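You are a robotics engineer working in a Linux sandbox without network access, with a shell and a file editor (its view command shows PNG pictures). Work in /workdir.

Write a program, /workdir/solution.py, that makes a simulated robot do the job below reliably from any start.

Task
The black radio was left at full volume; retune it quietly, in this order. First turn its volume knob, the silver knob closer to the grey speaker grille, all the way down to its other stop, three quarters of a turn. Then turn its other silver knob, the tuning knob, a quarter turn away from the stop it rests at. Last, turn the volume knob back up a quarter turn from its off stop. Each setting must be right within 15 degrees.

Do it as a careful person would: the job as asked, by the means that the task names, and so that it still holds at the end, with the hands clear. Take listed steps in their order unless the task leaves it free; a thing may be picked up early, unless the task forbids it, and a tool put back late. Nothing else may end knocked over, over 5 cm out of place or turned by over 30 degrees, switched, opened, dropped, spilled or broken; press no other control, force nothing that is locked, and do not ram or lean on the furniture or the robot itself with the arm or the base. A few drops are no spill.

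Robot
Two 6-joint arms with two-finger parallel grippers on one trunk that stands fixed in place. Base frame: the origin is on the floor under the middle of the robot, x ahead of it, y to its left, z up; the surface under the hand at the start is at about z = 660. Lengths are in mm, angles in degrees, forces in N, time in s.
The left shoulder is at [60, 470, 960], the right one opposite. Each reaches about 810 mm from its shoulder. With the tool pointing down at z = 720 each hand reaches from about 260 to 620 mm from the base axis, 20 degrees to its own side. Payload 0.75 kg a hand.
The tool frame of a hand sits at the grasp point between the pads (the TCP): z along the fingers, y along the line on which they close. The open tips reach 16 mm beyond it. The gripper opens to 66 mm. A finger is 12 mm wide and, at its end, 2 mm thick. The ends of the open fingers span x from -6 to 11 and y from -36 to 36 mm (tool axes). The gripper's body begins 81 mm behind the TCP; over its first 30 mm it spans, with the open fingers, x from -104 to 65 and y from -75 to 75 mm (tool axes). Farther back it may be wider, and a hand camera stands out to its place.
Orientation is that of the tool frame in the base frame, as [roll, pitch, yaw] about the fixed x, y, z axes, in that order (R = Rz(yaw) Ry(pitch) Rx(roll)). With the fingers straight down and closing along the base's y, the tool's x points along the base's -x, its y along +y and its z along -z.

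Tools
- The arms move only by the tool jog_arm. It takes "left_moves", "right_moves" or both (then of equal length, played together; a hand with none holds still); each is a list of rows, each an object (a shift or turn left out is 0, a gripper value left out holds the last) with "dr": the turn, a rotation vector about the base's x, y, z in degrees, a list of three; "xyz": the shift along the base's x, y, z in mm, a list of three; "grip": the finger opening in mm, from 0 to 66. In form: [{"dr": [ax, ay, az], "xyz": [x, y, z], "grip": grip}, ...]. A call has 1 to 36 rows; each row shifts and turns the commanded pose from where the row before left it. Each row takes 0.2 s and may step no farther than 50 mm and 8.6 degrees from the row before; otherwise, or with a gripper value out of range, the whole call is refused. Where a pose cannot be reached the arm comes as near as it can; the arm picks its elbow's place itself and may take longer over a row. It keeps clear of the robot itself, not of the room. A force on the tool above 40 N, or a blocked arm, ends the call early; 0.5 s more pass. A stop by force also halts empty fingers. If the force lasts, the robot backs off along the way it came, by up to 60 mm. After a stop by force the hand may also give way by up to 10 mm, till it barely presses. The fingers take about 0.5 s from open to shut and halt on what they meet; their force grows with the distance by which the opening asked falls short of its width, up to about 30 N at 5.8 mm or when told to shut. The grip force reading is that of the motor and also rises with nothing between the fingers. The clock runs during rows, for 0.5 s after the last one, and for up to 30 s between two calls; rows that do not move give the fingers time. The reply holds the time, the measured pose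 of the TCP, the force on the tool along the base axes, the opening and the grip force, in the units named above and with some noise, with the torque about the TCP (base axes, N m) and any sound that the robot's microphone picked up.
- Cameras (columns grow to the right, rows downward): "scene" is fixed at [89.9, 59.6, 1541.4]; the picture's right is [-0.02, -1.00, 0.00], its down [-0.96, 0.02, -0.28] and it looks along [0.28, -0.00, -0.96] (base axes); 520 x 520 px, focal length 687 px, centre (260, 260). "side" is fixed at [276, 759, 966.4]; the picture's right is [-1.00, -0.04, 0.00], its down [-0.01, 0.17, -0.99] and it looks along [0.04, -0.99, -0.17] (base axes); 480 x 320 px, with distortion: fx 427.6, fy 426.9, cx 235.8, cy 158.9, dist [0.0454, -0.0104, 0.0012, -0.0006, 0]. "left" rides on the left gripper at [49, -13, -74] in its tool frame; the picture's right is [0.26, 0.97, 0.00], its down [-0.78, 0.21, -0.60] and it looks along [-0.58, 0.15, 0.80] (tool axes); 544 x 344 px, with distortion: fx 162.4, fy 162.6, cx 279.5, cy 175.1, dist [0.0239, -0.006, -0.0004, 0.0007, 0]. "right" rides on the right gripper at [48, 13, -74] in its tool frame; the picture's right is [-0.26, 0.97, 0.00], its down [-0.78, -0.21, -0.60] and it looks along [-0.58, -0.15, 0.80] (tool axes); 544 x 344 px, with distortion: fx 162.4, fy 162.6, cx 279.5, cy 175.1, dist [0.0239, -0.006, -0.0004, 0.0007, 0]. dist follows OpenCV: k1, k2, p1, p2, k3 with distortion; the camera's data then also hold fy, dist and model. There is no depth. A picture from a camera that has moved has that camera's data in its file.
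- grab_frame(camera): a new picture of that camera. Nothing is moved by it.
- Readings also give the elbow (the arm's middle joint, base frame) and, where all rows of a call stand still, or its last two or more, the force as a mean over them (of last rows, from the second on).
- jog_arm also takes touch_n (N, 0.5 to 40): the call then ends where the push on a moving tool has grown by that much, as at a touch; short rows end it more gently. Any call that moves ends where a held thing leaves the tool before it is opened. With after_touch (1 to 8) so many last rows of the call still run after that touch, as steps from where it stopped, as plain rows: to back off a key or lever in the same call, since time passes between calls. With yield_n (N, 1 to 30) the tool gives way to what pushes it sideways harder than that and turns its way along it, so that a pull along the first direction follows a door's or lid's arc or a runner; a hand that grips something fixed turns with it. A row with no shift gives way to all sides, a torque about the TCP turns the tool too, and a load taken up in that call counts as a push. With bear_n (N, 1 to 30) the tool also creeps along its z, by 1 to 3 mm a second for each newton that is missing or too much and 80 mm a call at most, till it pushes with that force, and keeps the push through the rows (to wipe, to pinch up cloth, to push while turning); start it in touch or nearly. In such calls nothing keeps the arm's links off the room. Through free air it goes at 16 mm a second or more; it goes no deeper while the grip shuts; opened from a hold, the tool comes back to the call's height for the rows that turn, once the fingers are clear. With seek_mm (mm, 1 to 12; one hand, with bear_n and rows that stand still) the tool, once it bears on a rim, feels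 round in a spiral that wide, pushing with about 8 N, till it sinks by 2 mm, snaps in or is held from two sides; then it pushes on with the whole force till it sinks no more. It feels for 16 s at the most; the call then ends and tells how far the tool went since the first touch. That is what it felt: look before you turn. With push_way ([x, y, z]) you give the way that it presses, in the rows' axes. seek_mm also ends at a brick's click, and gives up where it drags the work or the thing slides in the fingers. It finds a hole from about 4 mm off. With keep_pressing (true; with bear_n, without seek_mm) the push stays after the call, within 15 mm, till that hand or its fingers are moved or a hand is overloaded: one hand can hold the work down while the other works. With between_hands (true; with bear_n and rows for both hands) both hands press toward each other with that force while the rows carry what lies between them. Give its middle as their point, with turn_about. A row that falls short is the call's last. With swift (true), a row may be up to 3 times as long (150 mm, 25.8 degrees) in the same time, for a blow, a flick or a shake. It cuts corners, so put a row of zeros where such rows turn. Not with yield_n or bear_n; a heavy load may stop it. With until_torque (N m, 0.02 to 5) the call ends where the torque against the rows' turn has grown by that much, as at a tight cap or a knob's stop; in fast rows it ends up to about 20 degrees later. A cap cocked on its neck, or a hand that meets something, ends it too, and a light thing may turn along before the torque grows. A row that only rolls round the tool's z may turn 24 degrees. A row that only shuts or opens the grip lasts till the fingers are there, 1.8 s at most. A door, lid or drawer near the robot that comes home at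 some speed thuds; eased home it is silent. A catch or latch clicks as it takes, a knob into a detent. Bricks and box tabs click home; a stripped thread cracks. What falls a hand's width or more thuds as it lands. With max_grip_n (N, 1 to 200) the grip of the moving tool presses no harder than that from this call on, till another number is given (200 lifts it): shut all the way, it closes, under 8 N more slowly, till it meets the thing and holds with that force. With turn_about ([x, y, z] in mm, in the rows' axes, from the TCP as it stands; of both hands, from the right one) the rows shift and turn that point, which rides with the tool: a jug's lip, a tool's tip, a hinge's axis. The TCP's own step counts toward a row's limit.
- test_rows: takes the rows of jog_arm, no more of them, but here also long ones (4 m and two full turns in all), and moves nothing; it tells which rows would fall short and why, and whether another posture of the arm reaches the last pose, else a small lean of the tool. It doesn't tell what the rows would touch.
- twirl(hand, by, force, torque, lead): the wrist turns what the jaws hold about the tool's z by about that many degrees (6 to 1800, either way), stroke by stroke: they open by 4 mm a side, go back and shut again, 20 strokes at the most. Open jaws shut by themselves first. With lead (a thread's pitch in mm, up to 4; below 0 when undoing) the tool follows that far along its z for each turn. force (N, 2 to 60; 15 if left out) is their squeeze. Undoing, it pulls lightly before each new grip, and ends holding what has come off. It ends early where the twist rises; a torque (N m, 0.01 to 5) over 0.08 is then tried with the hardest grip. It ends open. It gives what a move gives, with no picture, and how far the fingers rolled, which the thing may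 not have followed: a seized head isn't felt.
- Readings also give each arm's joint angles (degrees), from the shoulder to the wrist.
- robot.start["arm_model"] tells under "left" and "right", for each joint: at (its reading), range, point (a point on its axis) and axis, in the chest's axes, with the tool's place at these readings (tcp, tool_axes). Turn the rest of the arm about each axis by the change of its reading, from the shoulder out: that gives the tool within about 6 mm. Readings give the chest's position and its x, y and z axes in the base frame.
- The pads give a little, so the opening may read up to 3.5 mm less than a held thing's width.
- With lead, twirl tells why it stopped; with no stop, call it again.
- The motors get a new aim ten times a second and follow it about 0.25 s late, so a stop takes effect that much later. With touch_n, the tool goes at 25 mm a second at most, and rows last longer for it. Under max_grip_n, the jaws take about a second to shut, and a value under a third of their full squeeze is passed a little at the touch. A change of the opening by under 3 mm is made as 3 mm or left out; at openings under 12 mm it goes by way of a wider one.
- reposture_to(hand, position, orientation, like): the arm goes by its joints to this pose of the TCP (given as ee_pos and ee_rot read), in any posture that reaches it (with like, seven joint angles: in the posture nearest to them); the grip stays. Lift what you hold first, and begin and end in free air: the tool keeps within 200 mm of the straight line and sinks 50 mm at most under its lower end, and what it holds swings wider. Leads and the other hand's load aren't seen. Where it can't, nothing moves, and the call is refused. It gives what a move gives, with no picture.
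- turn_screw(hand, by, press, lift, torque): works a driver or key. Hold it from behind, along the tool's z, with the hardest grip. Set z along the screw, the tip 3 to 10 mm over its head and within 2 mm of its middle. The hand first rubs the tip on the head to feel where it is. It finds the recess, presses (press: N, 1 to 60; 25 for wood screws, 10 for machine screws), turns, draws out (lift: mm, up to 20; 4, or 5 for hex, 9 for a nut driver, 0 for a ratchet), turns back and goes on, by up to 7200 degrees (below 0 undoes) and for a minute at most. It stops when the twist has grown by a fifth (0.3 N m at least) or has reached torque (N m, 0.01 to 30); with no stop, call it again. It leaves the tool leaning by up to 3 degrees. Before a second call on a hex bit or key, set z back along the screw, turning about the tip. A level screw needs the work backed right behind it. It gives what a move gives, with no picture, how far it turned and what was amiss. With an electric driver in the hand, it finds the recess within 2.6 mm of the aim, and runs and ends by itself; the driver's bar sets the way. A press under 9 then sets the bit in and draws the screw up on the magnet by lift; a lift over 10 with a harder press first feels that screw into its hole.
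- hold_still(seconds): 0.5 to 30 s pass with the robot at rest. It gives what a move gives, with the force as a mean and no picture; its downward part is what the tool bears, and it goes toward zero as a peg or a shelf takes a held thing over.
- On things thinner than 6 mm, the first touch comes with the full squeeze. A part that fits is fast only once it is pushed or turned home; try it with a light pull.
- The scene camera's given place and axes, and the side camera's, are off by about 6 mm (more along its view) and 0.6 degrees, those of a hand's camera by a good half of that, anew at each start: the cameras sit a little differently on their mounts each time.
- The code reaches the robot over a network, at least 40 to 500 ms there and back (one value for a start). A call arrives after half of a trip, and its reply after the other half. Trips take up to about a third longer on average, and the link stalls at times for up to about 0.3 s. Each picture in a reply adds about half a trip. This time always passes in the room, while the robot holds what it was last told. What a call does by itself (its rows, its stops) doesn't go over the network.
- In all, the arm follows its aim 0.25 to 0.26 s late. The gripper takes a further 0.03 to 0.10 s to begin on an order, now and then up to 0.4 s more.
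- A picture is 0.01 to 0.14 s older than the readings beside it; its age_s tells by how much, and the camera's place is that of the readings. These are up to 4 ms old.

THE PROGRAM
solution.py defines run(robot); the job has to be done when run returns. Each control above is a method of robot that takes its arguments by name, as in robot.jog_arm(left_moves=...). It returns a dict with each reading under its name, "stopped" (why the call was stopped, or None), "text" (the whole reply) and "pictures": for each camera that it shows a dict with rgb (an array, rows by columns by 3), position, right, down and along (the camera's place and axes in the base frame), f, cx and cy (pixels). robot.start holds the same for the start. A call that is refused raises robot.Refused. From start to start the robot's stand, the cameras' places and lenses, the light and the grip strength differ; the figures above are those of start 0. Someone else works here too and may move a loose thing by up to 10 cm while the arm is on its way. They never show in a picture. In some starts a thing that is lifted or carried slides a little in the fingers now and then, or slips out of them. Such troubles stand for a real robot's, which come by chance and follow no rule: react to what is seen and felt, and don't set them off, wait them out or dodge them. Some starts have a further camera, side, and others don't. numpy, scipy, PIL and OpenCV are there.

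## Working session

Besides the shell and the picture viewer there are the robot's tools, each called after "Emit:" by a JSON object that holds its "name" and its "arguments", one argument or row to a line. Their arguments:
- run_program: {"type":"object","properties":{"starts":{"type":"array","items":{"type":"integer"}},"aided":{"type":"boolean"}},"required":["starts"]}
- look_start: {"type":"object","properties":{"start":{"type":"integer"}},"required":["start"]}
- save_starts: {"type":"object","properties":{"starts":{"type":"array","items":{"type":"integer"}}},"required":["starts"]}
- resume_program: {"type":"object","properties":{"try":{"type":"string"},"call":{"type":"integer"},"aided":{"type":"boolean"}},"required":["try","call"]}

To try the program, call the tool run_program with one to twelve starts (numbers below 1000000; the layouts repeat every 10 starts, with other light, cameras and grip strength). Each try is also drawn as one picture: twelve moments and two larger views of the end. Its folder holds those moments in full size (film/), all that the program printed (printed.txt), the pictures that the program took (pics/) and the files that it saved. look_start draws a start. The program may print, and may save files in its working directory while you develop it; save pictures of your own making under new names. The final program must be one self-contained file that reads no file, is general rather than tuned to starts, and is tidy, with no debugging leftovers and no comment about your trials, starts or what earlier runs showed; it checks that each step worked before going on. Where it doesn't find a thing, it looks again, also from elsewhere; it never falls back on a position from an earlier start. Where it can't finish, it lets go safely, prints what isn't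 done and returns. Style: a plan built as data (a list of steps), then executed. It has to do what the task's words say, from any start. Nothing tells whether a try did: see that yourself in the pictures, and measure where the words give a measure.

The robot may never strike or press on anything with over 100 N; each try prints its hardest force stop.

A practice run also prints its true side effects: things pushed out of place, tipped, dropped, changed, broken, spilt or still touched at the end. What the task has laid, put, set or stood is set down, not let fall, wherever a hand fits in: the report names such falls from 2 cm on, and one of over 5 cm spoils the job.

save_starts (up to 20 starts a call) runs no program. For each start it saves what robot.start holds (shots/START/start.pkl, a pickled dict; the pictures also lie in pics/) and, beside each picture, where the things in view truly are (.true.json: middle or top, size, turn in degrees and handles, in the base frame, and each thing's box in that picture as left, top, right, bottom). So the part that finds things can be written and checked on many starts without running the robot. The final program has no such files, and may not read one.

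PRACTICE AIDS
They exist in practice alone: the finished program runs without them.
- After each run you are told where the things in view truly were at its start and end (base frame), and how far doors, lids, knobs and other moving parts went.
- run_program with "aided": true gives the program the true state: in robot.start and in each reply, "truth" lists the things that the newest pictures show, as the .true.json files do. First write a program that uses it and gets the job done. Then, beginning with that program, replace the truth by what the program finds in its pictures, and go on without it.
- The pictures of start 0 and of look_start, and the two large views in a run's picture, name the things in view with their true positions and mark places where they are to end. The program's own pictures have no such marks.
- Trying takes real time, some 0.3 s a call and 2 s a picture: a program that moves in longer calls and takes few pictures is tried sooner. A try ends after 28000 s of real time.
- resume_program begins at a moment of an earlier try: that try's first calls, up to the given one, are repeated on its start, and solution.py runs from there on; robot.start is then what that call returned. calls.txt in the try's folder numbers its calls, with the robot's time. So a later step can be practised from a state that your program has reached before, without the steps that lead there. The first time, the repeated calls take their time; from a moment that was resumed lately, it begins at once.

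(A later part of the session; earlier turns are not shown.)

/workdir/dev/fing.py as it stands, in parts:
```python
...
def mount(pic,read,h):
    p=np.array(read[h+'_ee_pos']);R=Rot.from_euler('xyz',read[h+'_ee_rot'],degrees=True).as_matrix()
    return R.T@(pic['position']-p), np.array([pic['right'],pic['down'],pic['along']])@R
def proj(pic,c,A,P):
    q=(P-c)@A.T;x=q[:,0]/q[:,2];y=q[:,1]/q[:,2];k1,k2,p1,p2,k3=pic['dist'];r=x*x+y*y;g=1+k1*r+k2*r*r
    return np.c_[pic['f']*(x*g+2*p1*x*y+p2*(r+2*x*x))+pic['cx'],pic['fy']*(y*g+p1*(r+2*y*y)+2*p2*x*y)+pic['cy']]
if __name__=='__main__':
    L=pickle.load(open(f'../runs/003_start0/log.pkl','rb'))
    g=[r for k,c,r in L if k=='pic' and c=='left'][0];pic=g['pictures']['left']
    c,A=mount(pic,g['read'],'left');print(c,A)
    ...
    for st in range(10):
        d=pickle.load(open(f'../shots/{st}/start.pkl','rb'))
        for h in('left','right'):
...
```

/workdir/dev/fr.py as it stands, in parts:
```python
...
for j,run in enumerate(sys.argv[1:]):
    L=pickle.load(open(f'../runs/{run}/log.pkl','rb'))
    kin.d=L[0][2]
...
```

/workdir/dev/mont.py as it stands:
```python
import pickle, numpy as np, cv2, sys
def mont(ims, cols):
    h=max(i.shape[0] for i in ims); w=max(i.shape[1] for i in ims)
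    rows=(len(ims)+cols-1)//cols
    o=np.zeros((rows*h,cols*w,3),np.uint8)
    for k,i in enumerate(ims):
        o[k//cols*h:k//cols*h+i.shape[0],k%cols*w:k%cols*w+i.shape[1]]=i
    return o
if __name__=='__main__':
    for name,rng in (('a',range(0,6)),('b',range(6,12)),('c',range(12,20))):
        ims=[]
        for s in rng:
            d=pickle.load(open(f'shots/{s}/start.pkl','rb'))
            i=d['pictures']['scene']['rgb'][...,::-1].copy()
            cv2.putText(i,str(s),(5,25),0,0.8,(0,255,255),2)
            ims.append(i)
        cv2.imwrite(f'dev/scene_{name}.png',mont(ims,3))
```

View /workdir/dev/v.png

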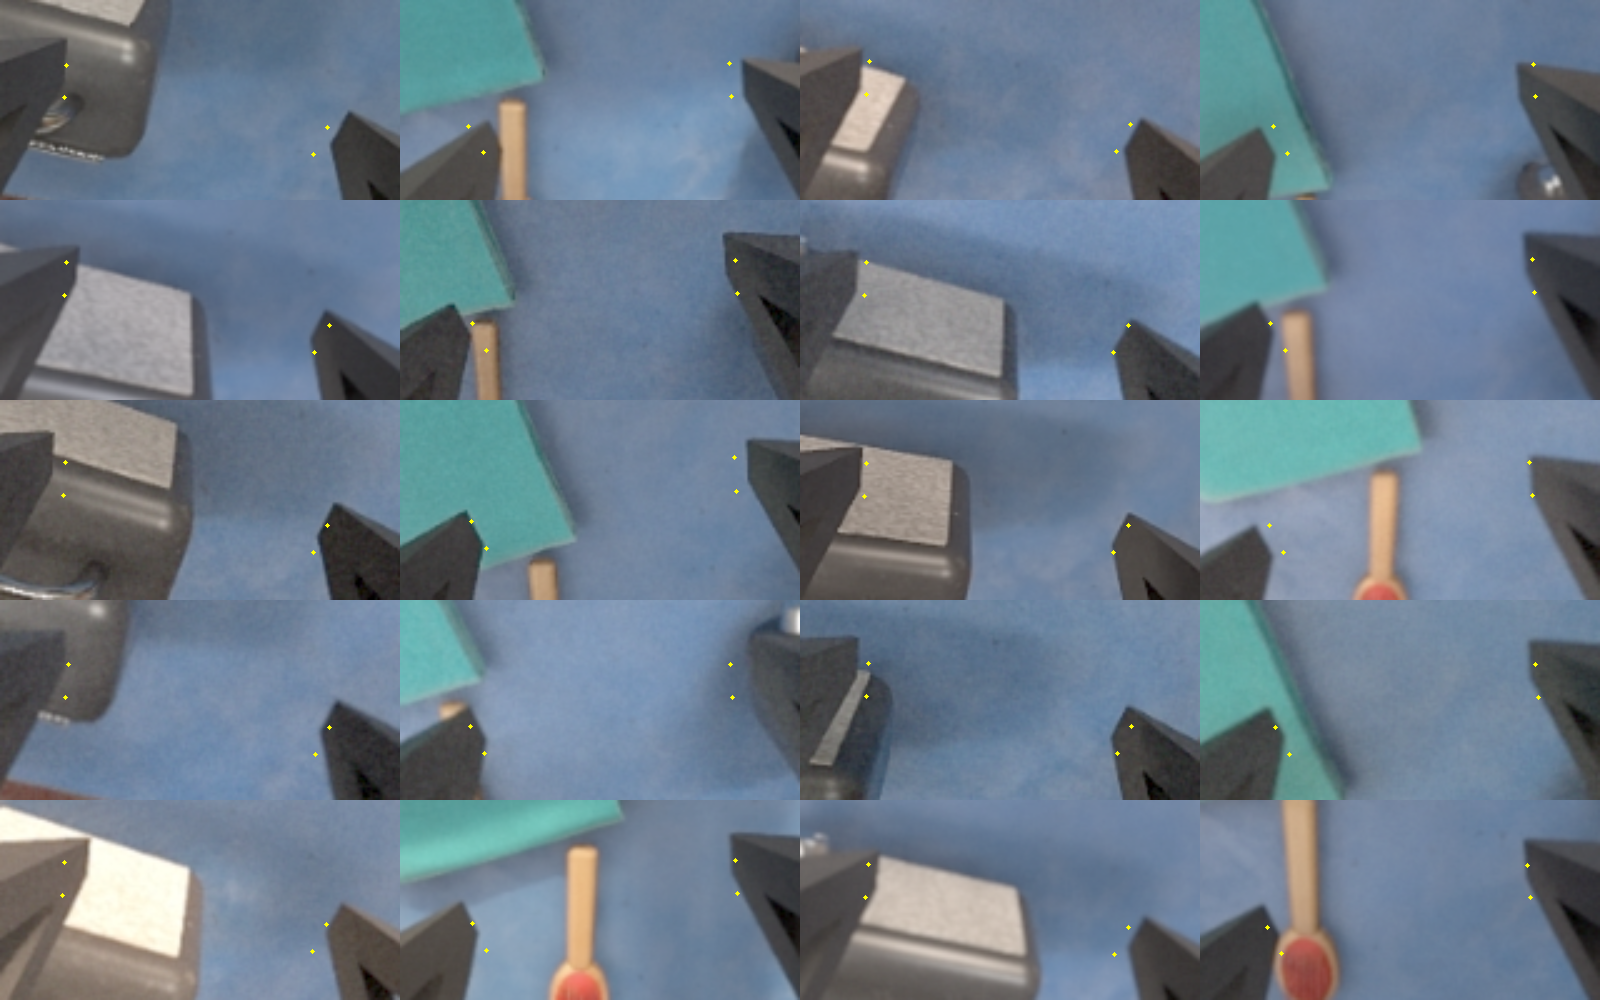

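```bash
cd /workdir/dev; cat > fing2.py <<'E'
from fing import *
from mont import mont
L=pickle.load(open(f'../runs/003_start0/log.pkl','rb'))
g=[r for k,c,r in L if k=='pic' and c=='left'][0];pic=g['pictures']['left']
c,A=mount(pic,g['read'],'left')
obs={66:[(226,125),(225.5,139),(339,154.3),(332,167.5)],19.9:[(267.6,135.5),(266,149),(302.6,145),(297,159)]}
lin={66:[(60,132),(135,297),(470,224),(368,325)],19.9:[(175,156),None,(410,210),(309,320)]}
def f(v):
    cc=c+v[:3];r=[]
    for w in obs:
        for j,s in enumerate((-1,1)):
            a=np.array([v[3]+2.5,s*(w/2+v[4]),16]);b=np.array([-v[3]+2.5,s*(w/2+v[8]),16+v[9]])
            o=a+np.array([v[5],s*v[6],-40]);i=b+np.array([v[7],0,-40])
            u=proj(pic,cc,A,np.array([a,b,o,i]))
            r+=list((u[:2]-obs[w][2*j:2*j+2]).ravel())
            for e,t,q in ((u[0],u[2],lin[w][2*j]),(u[1],u[3],lin[w][2*j+1])):
                if q is None: continue
                d=(t-e)/np.linalg.norm(t-e);r.append((d[0]*(q[1]-e[1])-d[1]*(q[0]-e[0]))*0.3)
    return np.array(r)
s=least_squares(f,[0,0,0,5,0,5,20,-5,0,0]);print(s.x,s.fun)
v=s.x
def edges(w,v):
    P=[];Q=[]
    for sg in(-1,1):
        a=np.array([v[3]+2.5,sg*(w/2+v[4]),16]);b=np.array([-v[3]+2.5,sg*(w/2+v[8]),16+v[9]])
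        o=a+np.array([v[5],sg*v[6],-40])*.5;i=b+np.array([v[7],0,-40])*.5
        for p,q,n in((o,a,14),(a,b,8),(b,i,14)):
            for t in (np.arange(n)+.5)/n: P.append(p+t*(q-p));Q.append(p+(t+.01)*(q-p))
    return np.array(P),np.array(Q)
def fit(pic,c,A,w):
    im=cv2.GaussianBlur(np.sqrt(pic['rgb'].astype(np.float32)+4),(0,0),0.8)
    gx=cv2.Sobel(im,-1,1,0)/8;gy=cv2.Sobel(im,-1,0,1)/8
    P,Q=edges(w,v);best=np.zeros(3)
    for span,st in((10,1),(1,.2)):
        ax=np.arange(-span,span+.01,st);G=np.stack(np.meshgrid(ax,ax,ax),-1).reshape(-1,3)+best
        u=proj(pic,c,A,(P[None]-G[:,None]).reshape(-1,3)).reshape(len(G),-1,2).astype(np.float32)
        t=proj(pic,c+best,A,Q)-proj(pic,c+best,A,P);t/=np.linalg.norm(t,axis=1)[:,None]
        e=cv2.remap(gx,u[...,0],u[...,1],1)*t[None,:,1,None]-cv2.remap(gy,u[...,0],u[...,1],1)*t[None,:,0,None]
        sc=np.sqrt(np.linalg.norm(e,axis=2)).mean(1)
        best=G[sc.argmax()]
    return best,sc.max()
ims=[];O={'left':[],'right':[]}
for st in range(20):
    d=pickle.load(open(f'../shots/{st}/start.pkl','rb'))
    for h in('left','right'):
        pic=d['pictures'][h];c,A=mount(pic,d,h)
        o,sc=fit(pic,c,A,66);O[h].append(o)
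        i=(255*(pic['rgb'][...,::-1]/255.)**0.6).astype(np.uint8)
        i=cv2.resize(i[110:210,170:390],None,fx=1.8,fy=1.8)
        for q in proj(pic,c+o,A,edges(66,v)[0]): cv2.circle(i,tuple(((q-[170,110]+.5)*1.8).astype(int)),0,(0,255,255),-1)
        cv2.putText(i,f'{st} {o} {sc:.2f}',(2,12),0,.4,(255,255,255))
        ims.append(i)
for h in O: print(h,np.mean(O[h],0),np.median(O[h],0),np.std(O[h],0))
cv2.imwrite('v.png',mont(ims[:24],4))
E
python3 fing2.py
```

```text
[-6.48 -0.34  3.98  4.45  0.16  7.05 21.51 -6.54  0.08 -0.  ] [-0.84  0.41 -1.15  1.59  0.73  3.47  0.04 -0.79  0.22 -1.84  0.55  2.66  0.1   0.52 -1.4   1.   -0.3  -0.36 -0.47  0.14 -1.44  0.11 -0.69]
left [-2.09  0.33 -1.61] [-1.6  0.4 -1. ] [2.26 2.31 3.55]
right [-2.18 -0.25 -1.04] [-2.2  0.3 -2. ] [3.08 2.48 3.48]
```

View /workdir/dev/v.png

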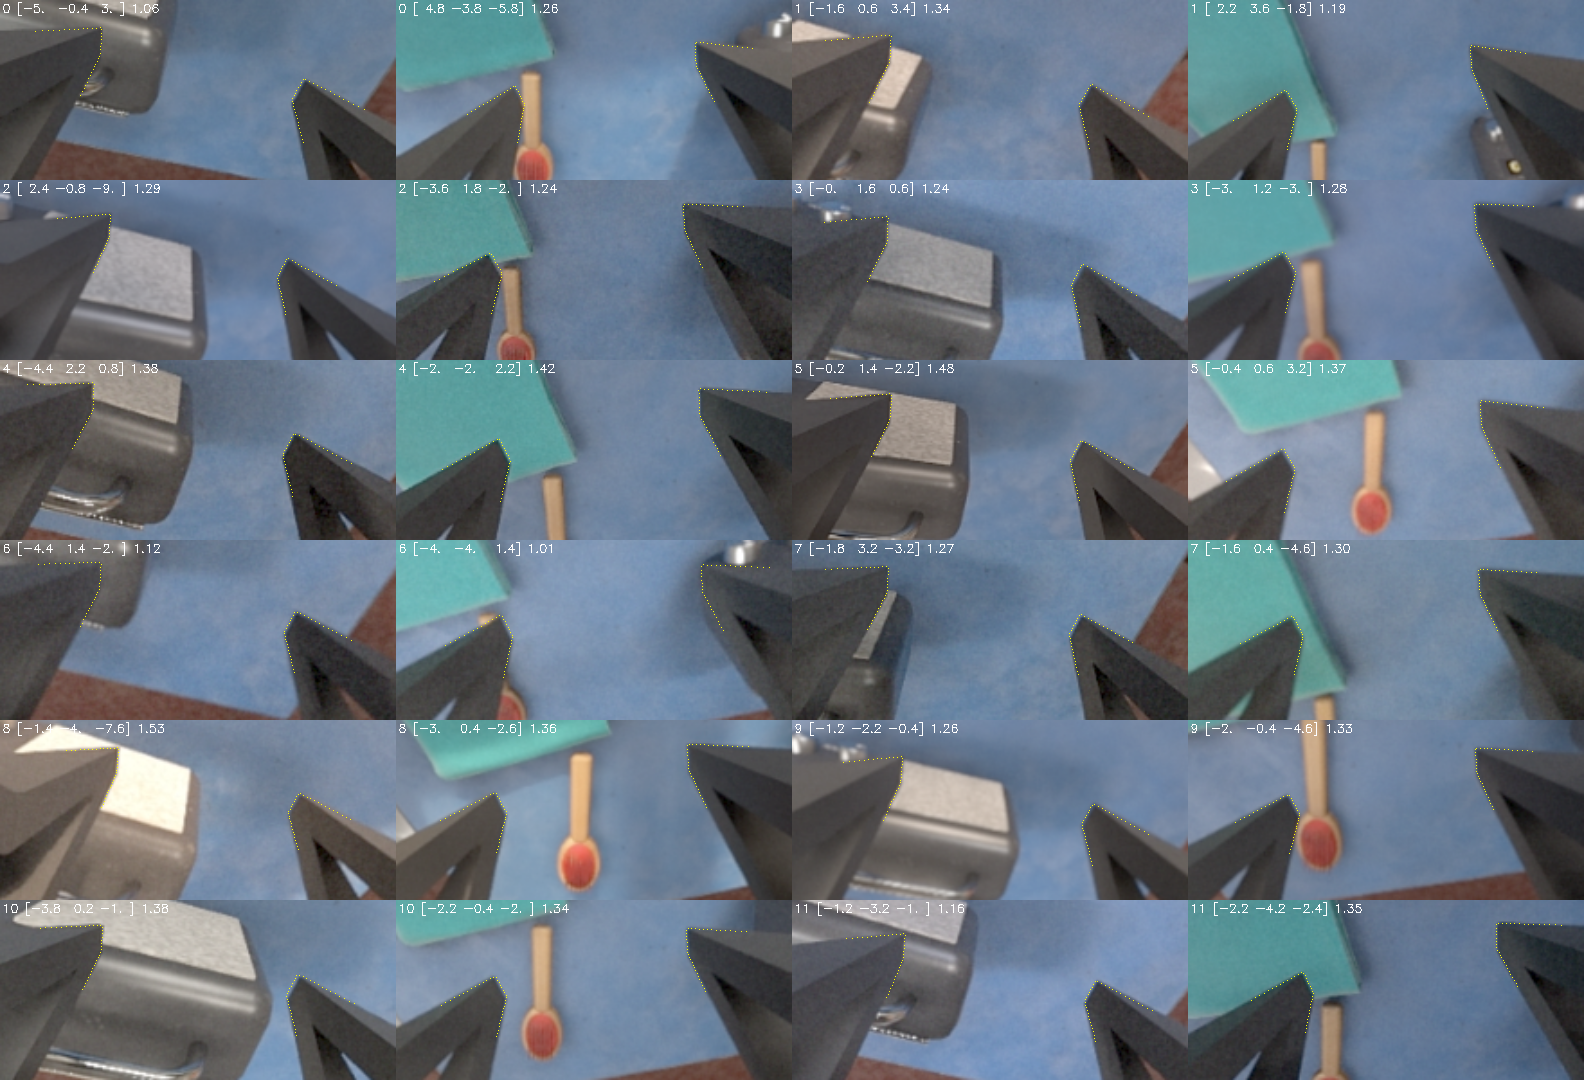

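```bash
cd /workdir/dev; cat > rad.py <<'E'
from fing import *
from mont import mont
# first guess of the grille from the mid-range pictures, knobs clicked by their blobs
runs=('003_start0','003_start5');ims=[]
for run in runs:
    L=pickle.load(open(f'../runs/{run}/log.pkl','rb'))
    G=[r for k,c,r in L if k=='pic' and c=='left']
    for n in(3,4):
        i=(255*(G[n]['pictures']['left']['rgb'][40:240,140:400,::-1]/255.)**0.6).astype(np.uint8)
        i=cv2.resize(i,None,fx=3,fy=3,interpolation=cv2.INTER_CUBIC)
        for x in range(140,400,20):
            cv2.putText(i,str(x),((x-140)*3-8,12),0,0.35,(0,255,255))
            for y in range(40,240,20):
                cv2.circle(i,((x-140)*3+1,(y-40)*3+1),1,(0,255,255),-1)
                if x==140: cv2.putText(i,str(y),(0,(y-40)*3+4),0,0.35,(0,255,255))
        ims.append(i)
cv2.imwrite('v.png',mont(ims,2))
E
python3 rad.py
```

```text
(no output)
```

View /workdir/dev/v.png

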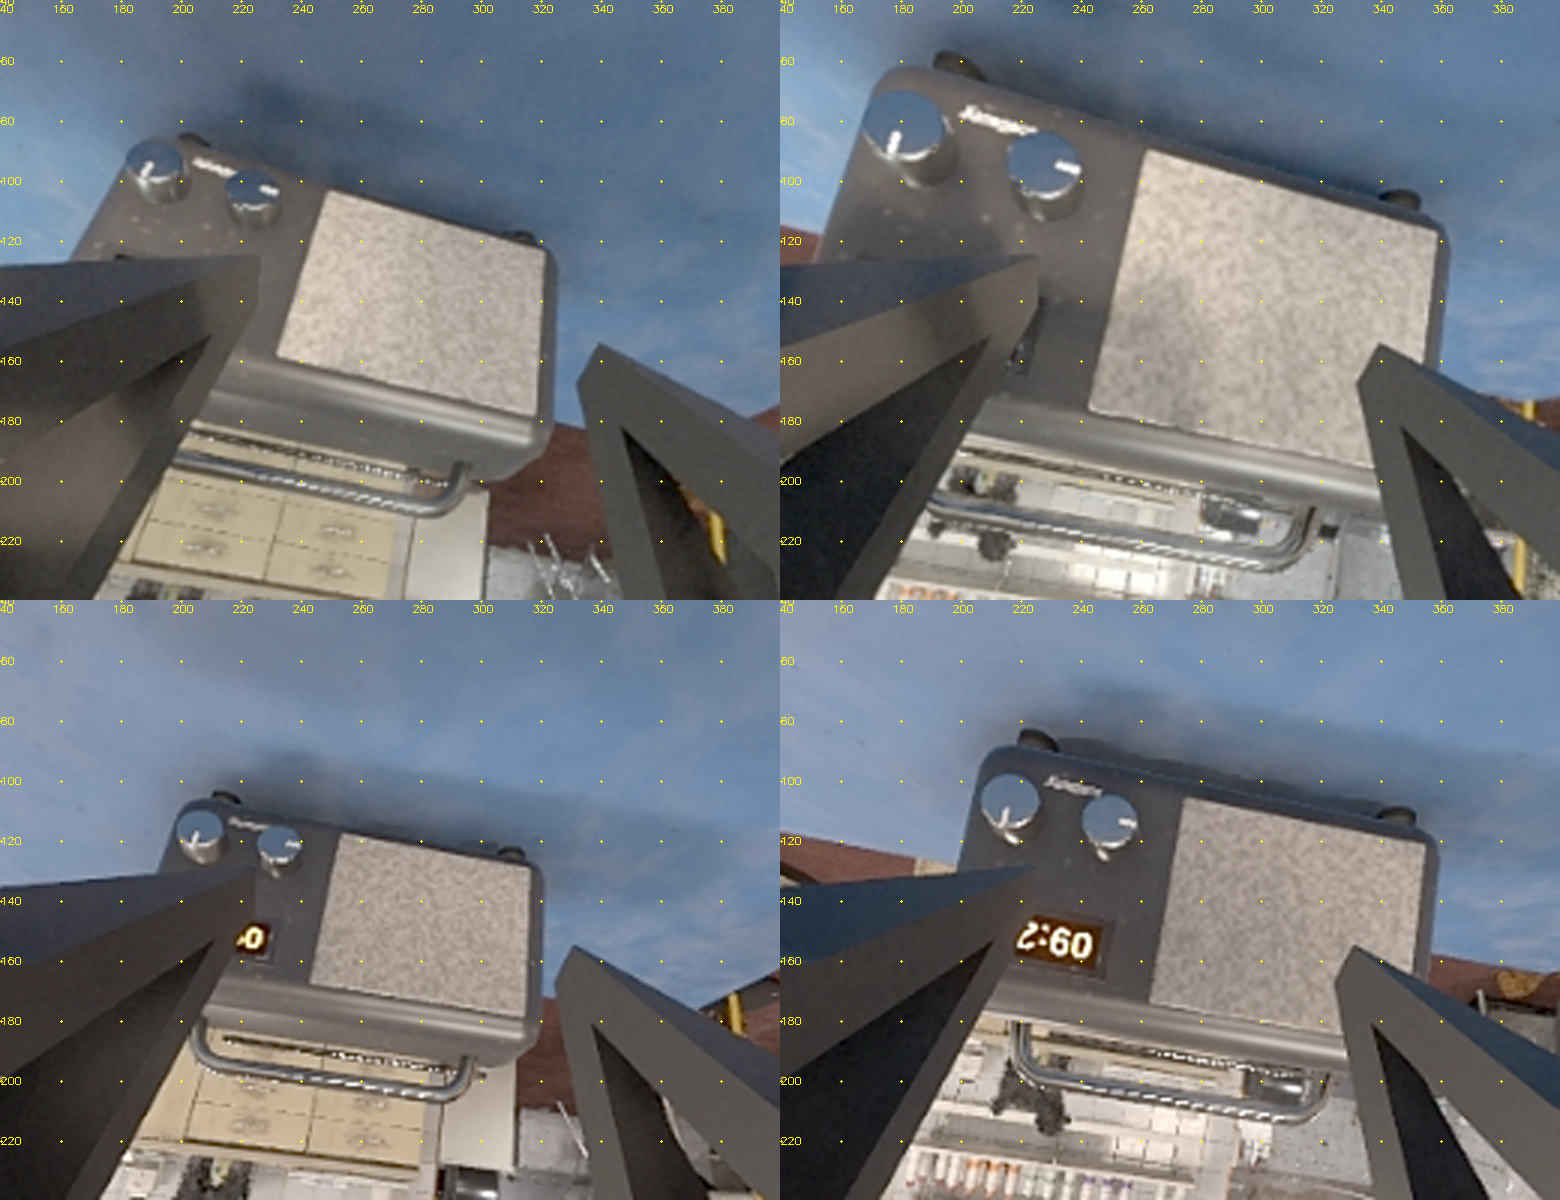

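```bash
cd /workdir/dev; cat > ba0.py <<'E'
from fing import *
obs={('003_start0',3):[(249,103),(321.3,123.6),(317.5,178),(231.6,158.3),(191,93),(223.5,102.5)],
('003_start0',4):[(261.3,89.3),(358.6,117.3),None,(242,176),(181.6,80.6),(227.5,94)],
('003_start5',3):[(253.3,117.3),(316.5,128.6),(314.3,178.6),(243,167.3),(206,116),(232.6,120.8)],
('003_start5',4):[(274,105.3),(354.6,120.6),None,(262.6,173.3),(216,106.3),(249.6,112.3)]}
pics=[]
for (run,n) in obs:
    L=pickle.load(open(f'../runs/{run}/log.pkl','rb'))
    pics.append([r for k,c,r in L if k=='pic' and c=='left'][n]['pictures']['left'])
def f(v):
    y0,y1,z0,z1,d=v[:5];M=np.array([[d,y0,z0],[d,y1,z0],[d,y1,z1],[d,y0,z1],[0,-46.8,0],[0,0,0]]);r=[]
    for j,(pic,o) in enumerate(zip(pics,obs.values())):
        w=v[5+6*j:11+6*j];P=Rot.from_rotvec(w[3:],degrees=True).apply(M)+w[:3]
        u=proj(pic,pic['position'],np.array([pic['right'],pic['down'],pic['along']]),P)
        for a,b in zip(u,o):
            if b: r+=list(a-b)
    return np.array(r)
s=least_squares(f,[33,165,-28,82,15]+[453,48,716,0,0,0]*2+[503,48,716,0,0,0]*2)
print(s.x[:5]);print(s.x[5:].reshape(-1,6));print(s.fun)
E
python3 ba0.py
```

```text
[ 33.02 159.72 -21.92  82.5    9.38]
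[[452.43  51.61 721.64   0.92  -0.27   0.65]
 [452.81  45.93 718.69   0.64   2.65   0.57]
 [499.32  61.22 709.18  -1.94   4.07   4.88]
 [508.48  65.78 706.2   -1.71   4.62   5.31]]
[-0.23 -0.06 -0.15 -0.15  0.09  0.29  0.   -0.16 -0.01  0.11  0.26 -0.05  0.23  0.01 -0.02  0.01 -0.07 -0.14 -0.18  0.14  0.06 -0.03 -0.22  0.08  0.18  0.12 -0.07 -0.23 -0.03  0.21  0.06 -0.08  0.07
 -0.09  0.14  0.06 -0.03 -0.06  0.1   0.06  0.18 -0.21 -0.39  0.15]
```

```bash
mkdir -p /workdir/src; cd /workdir/src; cat > a_head.py <<'E'
"""Retune the radio: volume down to its stop, tuning a quarter turn, volume up a quarter turn.

The knobs sit too low for a level hand, so the hand comes in tilted, pinches a knob lightly
with its fingertips and turns it in short strokes of the last wrist joint.  The hand's camera
keeps track of the radio's front and reads the knob's pointer after every stroke.

Lengths are in mm and angles in degrees.  The radio's frame has its origin in the middle of the
volume knob's face, x into the radio, y to the left and z up.  A pointer's angle counts
clockwise from twelve o'clock.
"""
from collections import namedtuple

import cv2
import numpy as np
from scipy.spatial.transform import Rotation

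# The radio's front.
GRILLE = np.array([[10.0, 33.0, -21.9], [10.0, 159.7, -21.9],
                   [10.0, 159.7, 82.5], [10.0, 33.0, 82.5]])
KNOBS = {"volume": np.zeros(3), "tuning": np.array([0.0, -46.8, 0.0])}
KNOB_RADIUS = 13.0
KNOB_HEIGHT = 56.0                  # of the knobs' axes over the table
POINTER_RADII = np.arange(6.0, 11.6, 0.5)

# A fingertip in the tool frame: the corners of its end, and the ways its two edges run back.
TIP_NEAR, TIP_FAR = np.array([9.05, 0.15, 17.3]), np.array([0.15, 0.1, 17.3])
OUTER_EDGE, INNER_EDGE = np.array([7.05, 21.5, -40.0]), np.array([-6.5, 0.0, -40.0])

SIDE = {"left": 1.0, "right": -1.0}
Pose = namedtuple("Pose", "p R")


class Trouble(Exception):
    """A step could not be done."""


def rotation(vector):
    return Rotation.from_rotvec(np.asarray(vector, float), degrees=True).as_matrix()


def rotation_vector(matrix):
    return Rotation.from_matrix(matrix).as_rotvec(degrees=True)


def wrap(angle):
    return (angle + 180.0) % 360.0 - 180.0


def place(pose, points):
    """Points given in the frame `pose`, in the frame that `pose` is given in."""
    return np.asarray(points, float) @ pose.R.T + pose.p


def tool_axes(tilt, lean=0.0, roll=0.0):
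    """Fingers that point along x, dipped by `tilt`, swung about x by `lean`, then rolled."""
    return (rotation([lean, 0, 0]) @ rotation([0, tilt - 90, 0])
            @ np.diag([-1.0, 1.0, -1.0]) @ rotation([0, 0, roll]))


def grid(*axes):
    return np.stack(np.meshgrid(*axes, indexing="ij"), -1).reshape(-1, len(axes))
E
cat > b_vision.py <<'E'


# ---------------------------------------------------------------------------------- seeing

class View:
    """One picture with its camera.  For a hand's camera, `tool` is the hand's pose."""

    def __init__(self, picture, tool=None, opening=None, mount=np.zeros(3)):
        self.rgb = picture["rgb"].astype(np.float32)
        self.axes = np.array([picture["right"], picture["down"], picture["along"]], float)
        self.position = np.array(picture["position"], float)
        self.focal = np.array([picture["f"], picture.get("fy", picture["f"])], float)
        self.centre = np.array([picture["cx"], picture["cy"]], float)
        self.dist = np.array(picture.get("dist", np.zeros(5)), float)
        self.smooth = cv2.GaussianBlur(self.rgb, (0, 0), 0.7)
        root = np.sqrt(self.smooth + 4)
        self.slope = [cv2.Sobel(root, -1, 1, 0) / 8, cv2.Sobel(root, -1, 0, 1) / 8]
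        self.tool, self.opening = tool, opening
        self.free = np.zeros(self.rgb.shape[:2], np.uint8)
        self.free[2:-2, 2:-2] = 1
        if tool is not None:
            self.position = self.position + tool.R @ mount
            self._hide_fingers()

    def _hide_fingers(self):
        rows, columns = self.free.shape
        hidden = np.zeros_like(self.free)
        for side in (-1, 1):
            near, far, outer, inner = fingertip(side, self.opening)
            outline = self.project(place(self.tool, [
                far + 2.1 * inner, far, near, near + 0.8 * outer,
                near + 0.8 * outer + [10, side * 70, 0]]))
            below = [[outline[-1, 0] + side * columns, 2 * rows], [outline[0, 0], 2 * rows]]
            cv2.fillPoly(hidden, [np.round(np.vstack([outline, below])).astype(np.int32)], 1)
        self.free[cv2.dilate(hidden, np.ones((5, 5), np.uint8)) > 0] = 0

    def project(self, points):
        q = (np.asarray(points) - self.position) @ self.axes.T
        depth = np.maximum(q[..., 2], 1e-3)
        x, y = np.clip(q[..., 0] / depth, -2.5, 2.5), np.clip(q[..., 1] / depth, -2.5, 2.5)
        k1, k2, p1, p2, k3 = self.dist
        r = x * x + y * y
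        gain = 1 + r * (k1 + r * (k2 + r * k3))
        return np.stack([x * gain + 2 * p1 * x * y + p2 * (r + 2 * x * x),
                         y * gain + 2 * p2 * x * y + p1 * (r + 2 * y * y)], -1) * self.focal + self.centre

    def straighten(self, pixels):
        """Pixels as points of an ideal camera with focal length 1."""
        flat = (np.asarray(pixels, float) - self.centre) / self.focal
        return cv2.undistortPoints(flat[:, None], np.eye(3), self.dist)[:, 0]

    @staticmethod
    def sample(image, pixels, mode=cv2.INTER_LINEAR):
        flat = pixels.reshape(-1, pixels.shape[-2], 2).astype(np.float32)
        values = cv2.remap(image, flat, None, mode)
        return values.reshape(pixels.shape[:-1] + image.shape[2:])

    def shows(self, pixels):
        return self.sample(self.free, pixels, cv2.INTER_NEAREST) > 0

    def normals(self, points, inward):
        """Pixels of edge points (each with its tangent's end), and the edges' unit normals."""
        pixels = self.project(points[0])
        along = self.project(points[1]) - pixels
        normals = np.stack([-along[:, 1], along[:, 0]], 1) / np.linalg.norm(along, axis=1)[:, None]
        if inward is not None:
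            normals *= np.sign(((self.project(inward) - pixels) * normals).sum(1))[:, None]
        return pixels, normals

    def across(self, pixels, normals):
        """How fast each colour changes along the normals."""
        return sum(self.sample(self.slope[i], pixels) * normals[..., i, None] for i in (0, 1))


def fingertip(side, opening):
    flip, out = np.array([1, side, 1]), np.array([0, side * opening / 2, 0])
    return TIP_NEAR * flip + out, TIP_FAR * flip + out, OUTER_EDGE * flip, INNER_EDGE * flip


def segment(start, end, count):
    """Points along a straight edge, and the ends of their tangents."""
    share = (np.arange(count)[:, None] + 0.5) / count
    return np.stack([start + share * (end - start), start + (share + 0.01) * (end - start)])


def find_mount(views):
    """How far a hand's camera sits from its stated place, told by where the fingertips show."""
    mount = np.zeros(3)
    for span, step in ((12.0, 1.0), (1.0, 0.2)):
        tried = mount + grid(*[np.arange(-span, span + step / 2, step)] * 3)
        score = np.zeros(len(tried))
        for view in views:
            parts = []
            for side in (-1, 1):
                near, far, outer, inner = fingertip(side, view.opening)
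                parts += [segment(near + 0.5 * outer, near, 14), segment(near, far, 8),
                          segment(far, far + 0.25 * inner, 8)]
            edge = np.concatenate(parts, 1)
            _, normals = view.normals(place(view.tool, edge - mount), None)
            pixels = view.project(place(view.tool, edge[0] - tried[:, None]))
            score += np.sqrt(np.linalg.norm(view.across(pixels, normals), axis=2)).mean(1)
        mount = tried[score.argmax()]
    return mount


def on_face(knob, radius, angle):
    angle = np.radians(angle)
    radius, angle = np.broadcast_arrays(radius, angle)
    return KNOBS[knob] + np.stack([0 * angle, -radius * np.sin(angle), radius * np.cos(angle)], -1)


def front_edges():
    """Edge points of the radio's front: the points, a point inside each, and whose they are."""
    points = [segment(GRILLE[i], GRILLE[(i + 1) % 4], 24) for i in range(4)]
    inside, owner = [np.tile(GRILLE.mean(0), (96, 1))], ["grille"] * 96
    around = np.arange(0.0, 360.0, 10.0)
    for knob, middle in KNOBS.items():
        points.append(np.stack([on_face(knob, KNOB_RADIUS, around + d) for d in (0.0, 0.5)]))
        inside.append(np.tile(middle, (len(around), 1)))
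        owner += [knob] * len(around)
    return np.concatenate(points, 1), np.concatenate(inside), np.array(owner)


EDGES, INSIDE, OWNER = front_edges()


def edge_strength(view, pixels, normals):
    """The grille must be brighter than the case; a knob's rim may be any change of colour."""
    change = view.across(pixels, normals)
    strength = np.where(OWNER == "grille", np.maximum(change.mean(-1), 0),
                        np.sqrt((change ** 2).mean(-1)))
    return strength * view.shows(pixels)


def nudge(pose, change):
    return Pose(pose.p + change[:3], rotation(change[3:]) @ pose.R)


Fit = namedtuple("Fit", "pose spread seen matched")


def fit_front(view, guess, spread):
    """Lay the front's edges on a picture, given a guess of its pose with covariance `spread`.

    `seen` and `matched` give, for the grille and each knob, the share of its outline that is in
    view and the share of that which lies on an edge of the picture.
    """
    trust = np.linalg.inv(spread)
    reach = np.clip(3 * np.sqrt(np.diag(spread)[:3]), 3, 18)
    shifts = grid(*[np.linspace(-r, r, n) for r, n in zip(reach, (9, 25, 25))])
    _, normals = view.normals(place(guess, EDGES), place(guess, INSIDE))
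    pixels = view.project(place(guess, EDGES[0]) + shifts[:, None])
    score = np.sqrt(edge_strength(view, pixels, normals)).sum(1)
    change = np.r_[shifts[(score - ((shifts / reach) ** 2).sum(1) * 3).argmax()], 0, 0, 0]

    for width in (4.0, 3.0, 2.0, 1.5, 1.5, 1.5):
        pose = nudge(guess, change)
        pixels, normals = view.normals(place(pose, EDGES), place(pose, INSIDE))
        offsets = np.arange(-width - 1, width + 1.01, 0.25)
        line = pixels + offsets[:, None, None] * normals
        strength = edge_strength(view, line, normals)
        peak = (strength * np.exp(-0.5 * (offsets[:, None] / (1.5 * width)) ** 2)).argmax(0)
        top = strength[peak, np.arange(len(peak))]
        around = np.abs(offsets[:, None] - offsets[peak]) <= 1.0
        mass = np.maximum(strength - 0.6 * top, 0) * around + 1e-9 * around
        miss = (mass * offsets[:, None]).sum(0) / mass.sum(0)
        seen = view.shows(line[np.abs(offsets) <= 1.5]).all(0)
        weight = (seen * np.clip(top / 0.4, 0, 1) ** 2 / (1 + (miss / (0.4 * width)) ** 2)
                  * np.where(OWNER == "grille", 1.5, 0.8))
        slopes = np.stack([((view.project(place(nudge(pose, 0.01 * e), EDGES[0])) - pixels)
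                            * normals).sum(1) / 0.01 for e in np.eye(6)], 1)
        information = slopes.T @ (weight[:, None] * slopes) + trust
        change = change + np.linalg.solve(information, slopes.T @ (weight * miss) - trust @ change)

    hit = seen & (top > 0.12) & (np.abs(miss) < 1.1)
    parts = {name: OWNER == name for name in ["grille", *KNOBS]}
    return Fit(nudge(guess, change), np.linalg.inv(information),
               {name: seen[own].mean() for name, own in parts.items()},
               {name: hit[own].sum() / max(seen[own].sum(), 1) for name, own in parts.items()})


def uncertainty(shift, turn):
    return np.diag([shift ** 2] * 3 + [turn ** 2] * 3).astype(float)


def pale_quadrangles(view):
    """Corners of the pale, four-sided patches in a picture."""
    pale = cv2.GaussianBlur(view.rgb.min(2), (0, 0), 1.0)
    found = []
    for level in np.geomspace(25, 220, 14):
        patches = cv2.morphologyEx((pale > level).astype(np.uint8) & view.free,
                                   cv2.MORPH_OPEN, np.ones((3, 3), np.uint8))
        for outline in cv2.findContours(patches, cv2.RETR_LIST, cv2.CHAIN_APPROX_NONE)[0]:
            area = cv2.contourArea(outline)
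            if not 300 < area < 40000:
                continue
            hull = cv2.convexHull(outline)
            corners = cv2.approxPolyDP(hull, 0.035 * cv2.arcLength(hull, True), True)
            if len(corners) == 4 and 0.85 < area / cv2.contourArea(corners) < 1.25:
                corners = corners[:, 0].astype(float)
                if not any(np.abs(np.sort(corners, 0) - np.sort(c, 0)).max() < 3 for c in found):
                    found.append(corners)
    return found


def stands_upright(pose, view):
    facing = (pose.p - view.position) @ pose.R[:, 0] > 0
    return facing and pose.R[2, 2] > np.cos(np.radians(16)) and pose.R[0, 0] > 0.5


def find_front(view):
    """The radio's front in a picture, with no guess to go by; None if it doesn't show."""
    best, best_score = None, 0.0
    for corners in pale_quadrangles(view):
        flat = view.straighten(corners)
        for order in [np.roll(np.arange(4)[::way], k) for way in (1, -1) for k in range(4)]:
            _, turns, shifts, errors = cv2.solvePnPGeneric(GRILLE, flat[order], np.eye(3), None,
                                                           flags=cv2.SOLVEPNP_IPPE)
            for turn, shift, error in zip(turns, shifts, np.ravel(errors)):
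                if not error * view.focal[0] < 3.0:
                    continue
                guess = Pose(view.position + view.axes.T @ shift[:, 0],
                             view.axes.T @ cv2.Rodrigues(turn)[0])
                if not (stands_upright(guess, view) and np.linalg.norm(guess.p[:2]) < 900):
                    continue
                fit = fit_front(view, guess, uncertainty(6, 6))
                fit = fit_front(view, fit.pose, uncertainty(4, 4))
                shares = [fit.seen[name] * fit.matched[name] for name in fit.seen]
                if (stands_upright(fit.pose, view) and shares[0] > 0.7 and min(shares[1:]) > 0.4
                        and sum(shares) > best_score):
                    best, best_score = fit, sum(shares)
    return best
E
cat > c_arm.py <<'E'


# ---------------------------------------------------------------------------------- moving

JOINTS = [0, 1, 3, 4, 5, 6]                             # the model's third joint is fixed
SLACK = np.array([0.08, 0.95, 0.40, 0.10, 0.15, 0.12])  # half of each joint's friction band


class Arm:
    """One arm: its kinematics, and moves that allow for the friction in its joints."""

    def __init__(self, robot, hand):
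        self.robot, self.hand, self.side = robot, hand, SIDE[hand]
        start, model = robot.start, robot.start["arm_model"][hand]
        chest = Pose(np.array(start["chest position"]), np.array(start["chest axes"]).T)
        self.zero = np.array(model["at"])[JOINTS]
        self.limits = np.array(model["range"])[JOINTS]
        self.points = place(chest, np.array(model["point"])[JOINTS])
        self.axes = np.array(model["axis"])[JOINTS] @ chest.R.T
        self.axes /= np.linalg.norm(self.axes, axis=1)[:, None]
        self.home = Pose(place(chest, model["tcp"]),
                         Rotation.from_matrix(chest.R @ np.array(model["tool_axes"]).T).as_matrix())
        self.lag = np.zeros(6)          # how far each joint's command is ahead within its band
        self.mount = np.zeros(3)
        self._read(start)
        self.command = self.pose

    def forward(self, joints):
        """The tool's pose, and how it changes per degree of each joint."""
        R, p, points, axes = np.eye(3), np.zeros(3), [], []
        for point, axis, turn in zip(self.points, self.axes,
                                     rotation(self.axes * (joints - self.zero)[:, None])):
            points.append(R @ point + p)
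            axes.append(R @ axis)
            R, p = R @ turn, R @ (point - turn @ point) + p
        tool = Pose(R @ self.home.p + p, R @ self.home.R)
        return tool, np.hstack([np.radians(np.cross(axes, tool.p - points)), axes]).T

    def inverse(self, goal, joints):
        """Joint angles for a pose, starting from `joints`; None if there are none."""
        for _ in range(40):
            tool, slopes = self.forward(joints)
            miss = np.r_[goal.p - tool.p, rotation_vector(goal.R @ tool.R.T)]
            if np.abs(miss).max() < 0.005:
                return joints
            step = np.linalg.solve(slopes.T @ slopes + 1e-4 * np.eye(6), slopes.T @ miss)
            joints = joints + step * min(1.0, 20.0 / np.abs(step).max())
        return None

    def _read(self, reply):
        name = self.hand + "_"
        self.pose = Pose(np.array(reply[name + "ee_pos"], float),
                         Rotation.from_euler("xyz", reply[name + "ee_rot"], degrees=True).as_matrix())
        self.opening = reply[name + "gripper_width"]
        coarse = np.array(reply[name + "joint angles"], float)[JOINTS]
        fine = self.inverse(self.pose, coarse)
        self.joints = fine if fine is not None and np.abs(fine - coarse).max() < 1 else coarse

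    def jog(self, rows, turned=np.zeros(6), **options):
        """Play rows, which turn the joints' commands by `turned`; False if they fell short."""
        before = self.joints
        reply = self.robot.jog_arm(**{self.hand + "_moves": rows}, **options)
        self.reply = reply
        self._read(reply)
        self.lag = np.clip(self.lag + turned - (self.joints - before), -SLACK, SLACK)
        if reply["stopped"] or "out of reach" in reply["text"]:
            self.command = self.forward(self.joints + self.lag)[0]
            return False
        for row in rows:
            self.command = Pose(self.command.p + row.get("xyz", 0.0),
                                rotation(row.get("dr", np.zeros(3))) @ self.command.R)
        return True

    @staticmethod
    def rows_between(start, end, stride=30.0, swing=6.0):
        shift, turn = end.p - start.p, rotation_vector(end.R @ start.R.T)
        count = int(np.ceil(max(np.linalg.norm(shift) / stride, np.linalg.norm(turn) / swing, 1)))
        return [{"xyz": (shift / count).tolist(), "dr": (turn / count).tolist()} for _ in range(count)]

    def travel(self, goal):
        """Go through free air, to within a centimetre or so."""
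        rows = self.rows_between(self.command, goal)
        if not all(self.jog(rows[i:i + 36]) for i in range(0, len(rows), 36)):
            raise Trouble(f"the {self.hand} arm was stopped on its way")

    def settle(self, goal, within=0.6, tries=5):
        """Bring the read pose to a goal nearby, first taking up each joint's slack."""
        for attempt in range(tries):
            turn_left = np.linalg.norm(rotation_vector(goal.R @ self.pose.R.T))
            if np.linalg.norm(goal.p - self.pose.p) < within and turn_left < 1.5:
                break
            wanted = self.inverse(goal, self.joints)
            aimed = self.inverse(self.command, self.joints)
            if wanted is None or aimed is None:
                raise Trouble(f"the {self.hand} arm can't reach")
            change = wanted - self.joints
            take_up = (np.sign(change) * SLACK - self.lag) * (np.abs(change) > 0.04) * 0.85 ** attempt
            taut, end = (self.forward(aimed + take_up + share * change)[0] for share in (0, 1))
            rows = (self.rows_between(self.command, taut)
                    + self.rows_between(taut, end, stride=8.0, swing=5.0) + [{}])
            if not self.jog(rows, take_up + change):
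                raise Trouble(f"the {self.hand} arm was stopped")
        return np.linalg.norm(goal.p - self.pose.p)

    def roll(self, angle, **options):
        """Turn the last joint alone."""
        count = int(np.ceil(abs(angle) / 7.0))
        row = {"dr": (self.command.R[:, 2] * angle / count).tolist()}
        return self.jog([row] * count + [{}], **options)

    def grip(self, opening, **options):
        self.jog([{"grip": opening}], **options)

    def look(self):
        picture = self.robot.grab_frame(camera=self.hand)["pictures"][self.hand]
        return View(picture, self.pose, self.opening, self.mount)
E
cd /workdir; cat > dev/rec.py <<'E'

# ---- development recorder
import pickle
np.set_printoptions(precision=1,suppress=True,linewidth=200)
class Rec:
    def __init__(s,robot):
        s._r=robot; s.start=robot.start; s.Refused=robot.Refused; s.log=[('start',{},robot.start)]
    def __getattr__(s,n):
        f=getattr(s._r,n)
        def g(**k):
            r=f(**k); s.log.append((n,k,r)); return r
        return g
    def save(s): pickle.dump(s.log,open('log.pkl','wb'))
E
cat src/a_head.py src/b_vision.py src/c_arm.py dev/rec.py > solution.py; cat >> solution.py <<'E'
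def run(robot):
    robot=Rec(robot)
    try: body(robot)
    finally: robot.save()
def body(robot):
    T={t['name']:t for t in robot.start['truth']}
    k=np.array(T['radio volume knob']['centre'])-[8,0,0]
    L,R=Arm(robot,'left'),Arm(robot,'right')
    D=tool_axes(90)
    for a in (R,L):
        a.travel(Pose(np.r_[a.pose.p[:2],970],D))
    R.travel(Pose(np.array([330.,-380,960]),D))
    L.travel(Pose(np.array([330.,200,950]),D))
    L.travel(Pose(np.array([340.,130,900]),tool_axes(45)));L.look()
    def at(off,t,lean=0,yaw=0):
        g=Pose(k+off,rotation([0,0,yaw])@tool_axes(t,lean))
        L.travel(g);L.look()
    at([-80,40,120],45)
    at([-60,30,70],40)
    at([-60,150,60],40,0,-35)
    at([-50,110,40],35,0,-30)
    at([-50,30,50],35,0,0)
    at([-45,10,30],35,-15,0)
    at([-50,-20,70],45,-15,10)
    at([-40,20,100],60,0,0)
    at([-50,30,60],40,0,0)
    rows=L.rows_between(L.command,Pose(k+[-100,0,0],tool_axes(20)),1000,1000)+[{'xyz':[200,-200,0]}]
    r=robot.test_rows(left_moves=rows);print({a:b for a,b in r.items() if a not in('pictures','truth')})
    r=robot.test_rows(left_moves=[{'xyz':[5,0,0]}]);print({a:b for a,b in r.items() if a not in('pictures','truth')})
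    for off in ([-45,0,20],[-45,3,20],[-45,3,23],[-42,0,21],[-45,-10,25],[-45,-10,24],[-45,-40,25]):
        n=len(robot.log);e=L.settle(Pose(k+off,tool_axes(33,-10)));print(off,round(e,2),len(robot.log)-n,L.joints)
    L.look()
    L.travel(Pose(k+[-60,20,80],tool_axes(40)))
E
```

```text
(no output)
```

Emit:
{"name": "run_program", "arguments": {
  "starts": [3,7,8],
  "aided": true
}}

```text
start 3: the program ran to its end; ended at 67 s after 59 calls; force stops 0; side effects: none; picture: runs/004_start3/film.png
truly, at the start (base frame, mm): radio volume knob middle [461.0, 48.0, 716.0], turned to 270.0 degrees (shut 0.0, open 270.0); radio tuning knob middle [461.0, 1.0, 716.0], turned to 0.0 degrees (shut 0.0, open 270.0); radio middle [512.0, 100.0, 756.0], turned -90.0 degrees; dog towel middle [312.0, -322.0, 671.0], its own corners [[172.0, -220.0, 663.0], [170.0, -229.0, 669.0], [166.0, -235.0, 675.0], [185.0, -220.0, 680.0]], 26% lying open; lift table top middle [450.0, 0.0, 638.0], slid to -0.0 (shut 0.0, open 300.0); pin brush middle [566.0, -295.0, 678.0], turned -20.0 degrees
truly, at the end (base frame, mm): radio volume knob middle [461.0, 48.0, 716.0], turned to 270.0 degrees (shut 0.0, open 270.0); radio tuning knob middle [461.0, 1.0, 716.0], turned to 0.0 degrees (shut 0.0, open 270.0); radio middle [512.0, 100.0, 756.0], turned -90.0 degrees; lift table top middle [450.0, 0.0, 638.0], slid to -0.0 (shut 0.0, open 300.0); dog towel middle [312.0, -322.0, 671.0], its own corners [[172.0, -220.0, 663.0], [170.0, -229.0, 669.0], [166.0, -235.0, 675.0], [185.0, -220.0, 680.0]], 26% lying open; pin brush middle [566.0, -295.0, 678.0], turned -20.0 degrees
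truly, parts that move: radio volume knob turns from 0 (shut) to 270 (open) degrees: 270 at the start, 270 to 270 on the way, 270 at the end; radio tuning knob turns from 0 (shut) to 270 (open) degrees: 0 at the start, 0 to 0 on the way, 0 at the end; lift table top slides from 0 (shut) to 300 (open) mm: -0 at the start, -0 to -0 on the way, -0 at the end
{'stopped': None, 'text': "left hand would fall short: row 1, 2 (row 1: the arm would meet the robot's body; short by 38.0 mm and 9.0 degrees; no clear posture reaches the last pose from here)", 'left hand would fall short': "row 1, 2 (row 1: the arm would meet the robot's body; short by 38.0 mm and 9.0 degrees; no clear posture reaches the last pose from here)"}
{'stopped': None, 'text': 'every row is in reach', 'every row is in reach': ''}
[-45, 0, 20] 1.12 5 [ 65.8  52.9  93.4 -95.   46.7 151.2]
[-45, 3, 20] 0.55 1 [ 65.7  52.7  94.2 -95.4  46.7 151.9]
[-45, 3, 23] 1.11 5 [ 65.5  52.1  94.5 -95.4  46.6 151.8]
[-42, 0, 21] 2.3 5 [ 65.6  53.   92.8 -94.6  46.6 150.4]
[-45, -10, 25] 2.9 5 [ 66.3  53.4  91.2 -92.1  47.  147.9]
[-45, -10, 24] 1.47 5 [ 66.4  53.3  90.9 -92.3  46.9 147.9]
[-45, -40, 25] 1.73 5 [ 67.9  56.7  83.  -87.   47.9 142. ]

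start 7: the program crashed; ended at 17 s after 11 calls; force stops 0; side effects: none; picture: runs/004_start7/film.png
truly, at the start (base frame, mm): radio volume knob middle [511.0, 98.0, 716.0], turned to 270.0 degrees (shut 0.0, open 270.0); radio tuning knob middle [511.0, 51.0, 716.0], turned to 0.0 degrees (shut 0.0, open 270.0); radio middle [562.0, 150.0, 756.0], turned -90.0 degrees; dog towel middle [362.0, -272.0, 671.0], its own corners [[222.0, -171.0, 663.0], [220.0, -179.0, 669.0], [216.0, -185.0, 675.0], [235.0, -170.0, 680.0]], 26% lying open; lift table top middle [500.0, 50.0, 638.0], slid to -0.0 (shut 0.0, open 300.0); pin brush middle [616.0, -245.0, 678.0], turned -20.0 degrees
truly, at the end (base frame, mm): radio volume knob middle [511.0, 98.0, 716.0], turned to 270.0 degrees (shut 0.0, open 270.0); radio tuning knob middle [511.0, 51.0, 716.0], turned to 0.0 degrees (shut 0.0, open 270.0); radio middle [562.0, 150.0, 756.0], turned -90.0 degrees; lift table top middle [500.0, 50.0, 638.0], slid to -0.0 (shut 0.0, open 300.0); dog towel middle [362.0, -272.0, 671.0], its own corners [[222.0, -171.0, 663.0], [220.0, -179.0, 669.0], [216.0, -185.0, 675.0], [235.0, -170.0, 680.0]], 26% lying open; pin brush middle [616.0, -245.0, 678.0], turned -20.0 degrees
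truly, parts that move: radio volume knob turns from 0 (shut) to 270 (open) degrees: 270 at the start, 270 to 270 on the way, 270 at the end; radio tuning knob turns from 0 (shut) to 270 (open) degrees: 0 at the start, 0 to 0 on the way, 0 at the end; lift table top slides from 0 (shut) to 300 (open) mm: -0 at the start, -0 to -0 on the way, -0 at the end
Traceback (most recent call last):
  File "solution.py", line 425, in run
    try: body(robot)
         ~~~~^^^^^^^
  File "solution.py", line 442, in body
    at([-60,150,60],40,0,-35)
    ~~^^^^^^^^^^^^^^^^^^^^^^^
  File "solution.py", line 439, in at
    L.travel(g);L.look()
    ~~~~~~~~^^^
  File "solution.py", line 377, in travel
    raise Trouble(f"the {self.hand} arm was stopped on its way")
<run_path>.Trouble: the left arm was stopped on its way

start 8: the program crashed; ended at 14 s after 13 calls; force stops 0; side effects: none; picture: runs/004_start8/film.png
truly, at the start (base frame, mm): radio volume knob middle [511.0, 48.0, 716.0], turned to 270.0 degrees (shut 0.0, open 270.0); radio tuning knob middle [511.0, 1.0, 716.0], turned to 0.0 degrees (shut 0.0, open 270.0); radio middle [562.0, 100.0, 756.0], turned -90.0 degrees; dog towel middle [362.0, -322.0, 671.0], its own corners [[222.0, -221.0, 663.0], [220.0, -229.0, 669.0], [216.0, -235.0, 675.0], [235.0, -220.0, 680.0]], 26% lying open; pin brush middle [616.0, -295.0, 678.0], turned -20.0 degrees; lift table top middle [500.0, 0.0, 638.0], slid to -0.0 (shut 0.0, open 300.0)
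truly, at the end (base frame, mm): radio volume knob middle [511.0, 48.0, 716.0], turned to 270.0 degrees (shut 0.0, open 270.0); radio tuning knob middle [511.0, 1.0, 716.0], turned to 0.0 degrees (shut 0.0, open 270.0); radio middle [562.0, 100.0, 756.0], turned -90.0 degrees; lift table top middle [500.0, 0.0, 638.0], slid to -0.0 (shut 0.0, open 300.0); dog towel middle [362.0, -322.0, 671.0], its own corners [[222.0, -221.0, 663.0], [220.0, -229.0, 669.0], [216.0, -235.0, 675.0], [235.0, -220.0, 680.0]], 26% lying open; pin brush middle [616.0, -295.0, 678.0], turned -20.0 degrees
truly, parts that move: radio volume knob turns from 0 (shut) to 270 (open) degrees: 270 at the start, 270 to 270 on the way, 270 at the end; radio tuning knob turns from 0 (shut) to 270 (open) degrees: 0 at the start, 0 to 0 on the way, 0 at the end; lift table top slides from 0 (shut) to 300 (open) mm: -0 at the start, -0 to -0 on the way, -0 at the end
Traceback (most recent call last):
  File "solution.py", line 425, in run
    try: body(robot)
         ~~~~^^^^^^^
  File "solution.py", line 443, in body
    at([-50,110,40],35,0,-30)
    ~~^^^^^^^^^^^^^^^^^^^^^^^
  File "solution.py", line 439, in at
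    L.travel(g);L.look()
    ~~~~~~~~^^^
  File "solution.py", line 377, in travel
    raise Trouble(f"the {self.hand} arm was stopped on its way")
<run_path>.Trouble: the left arm was stopped on its way
```

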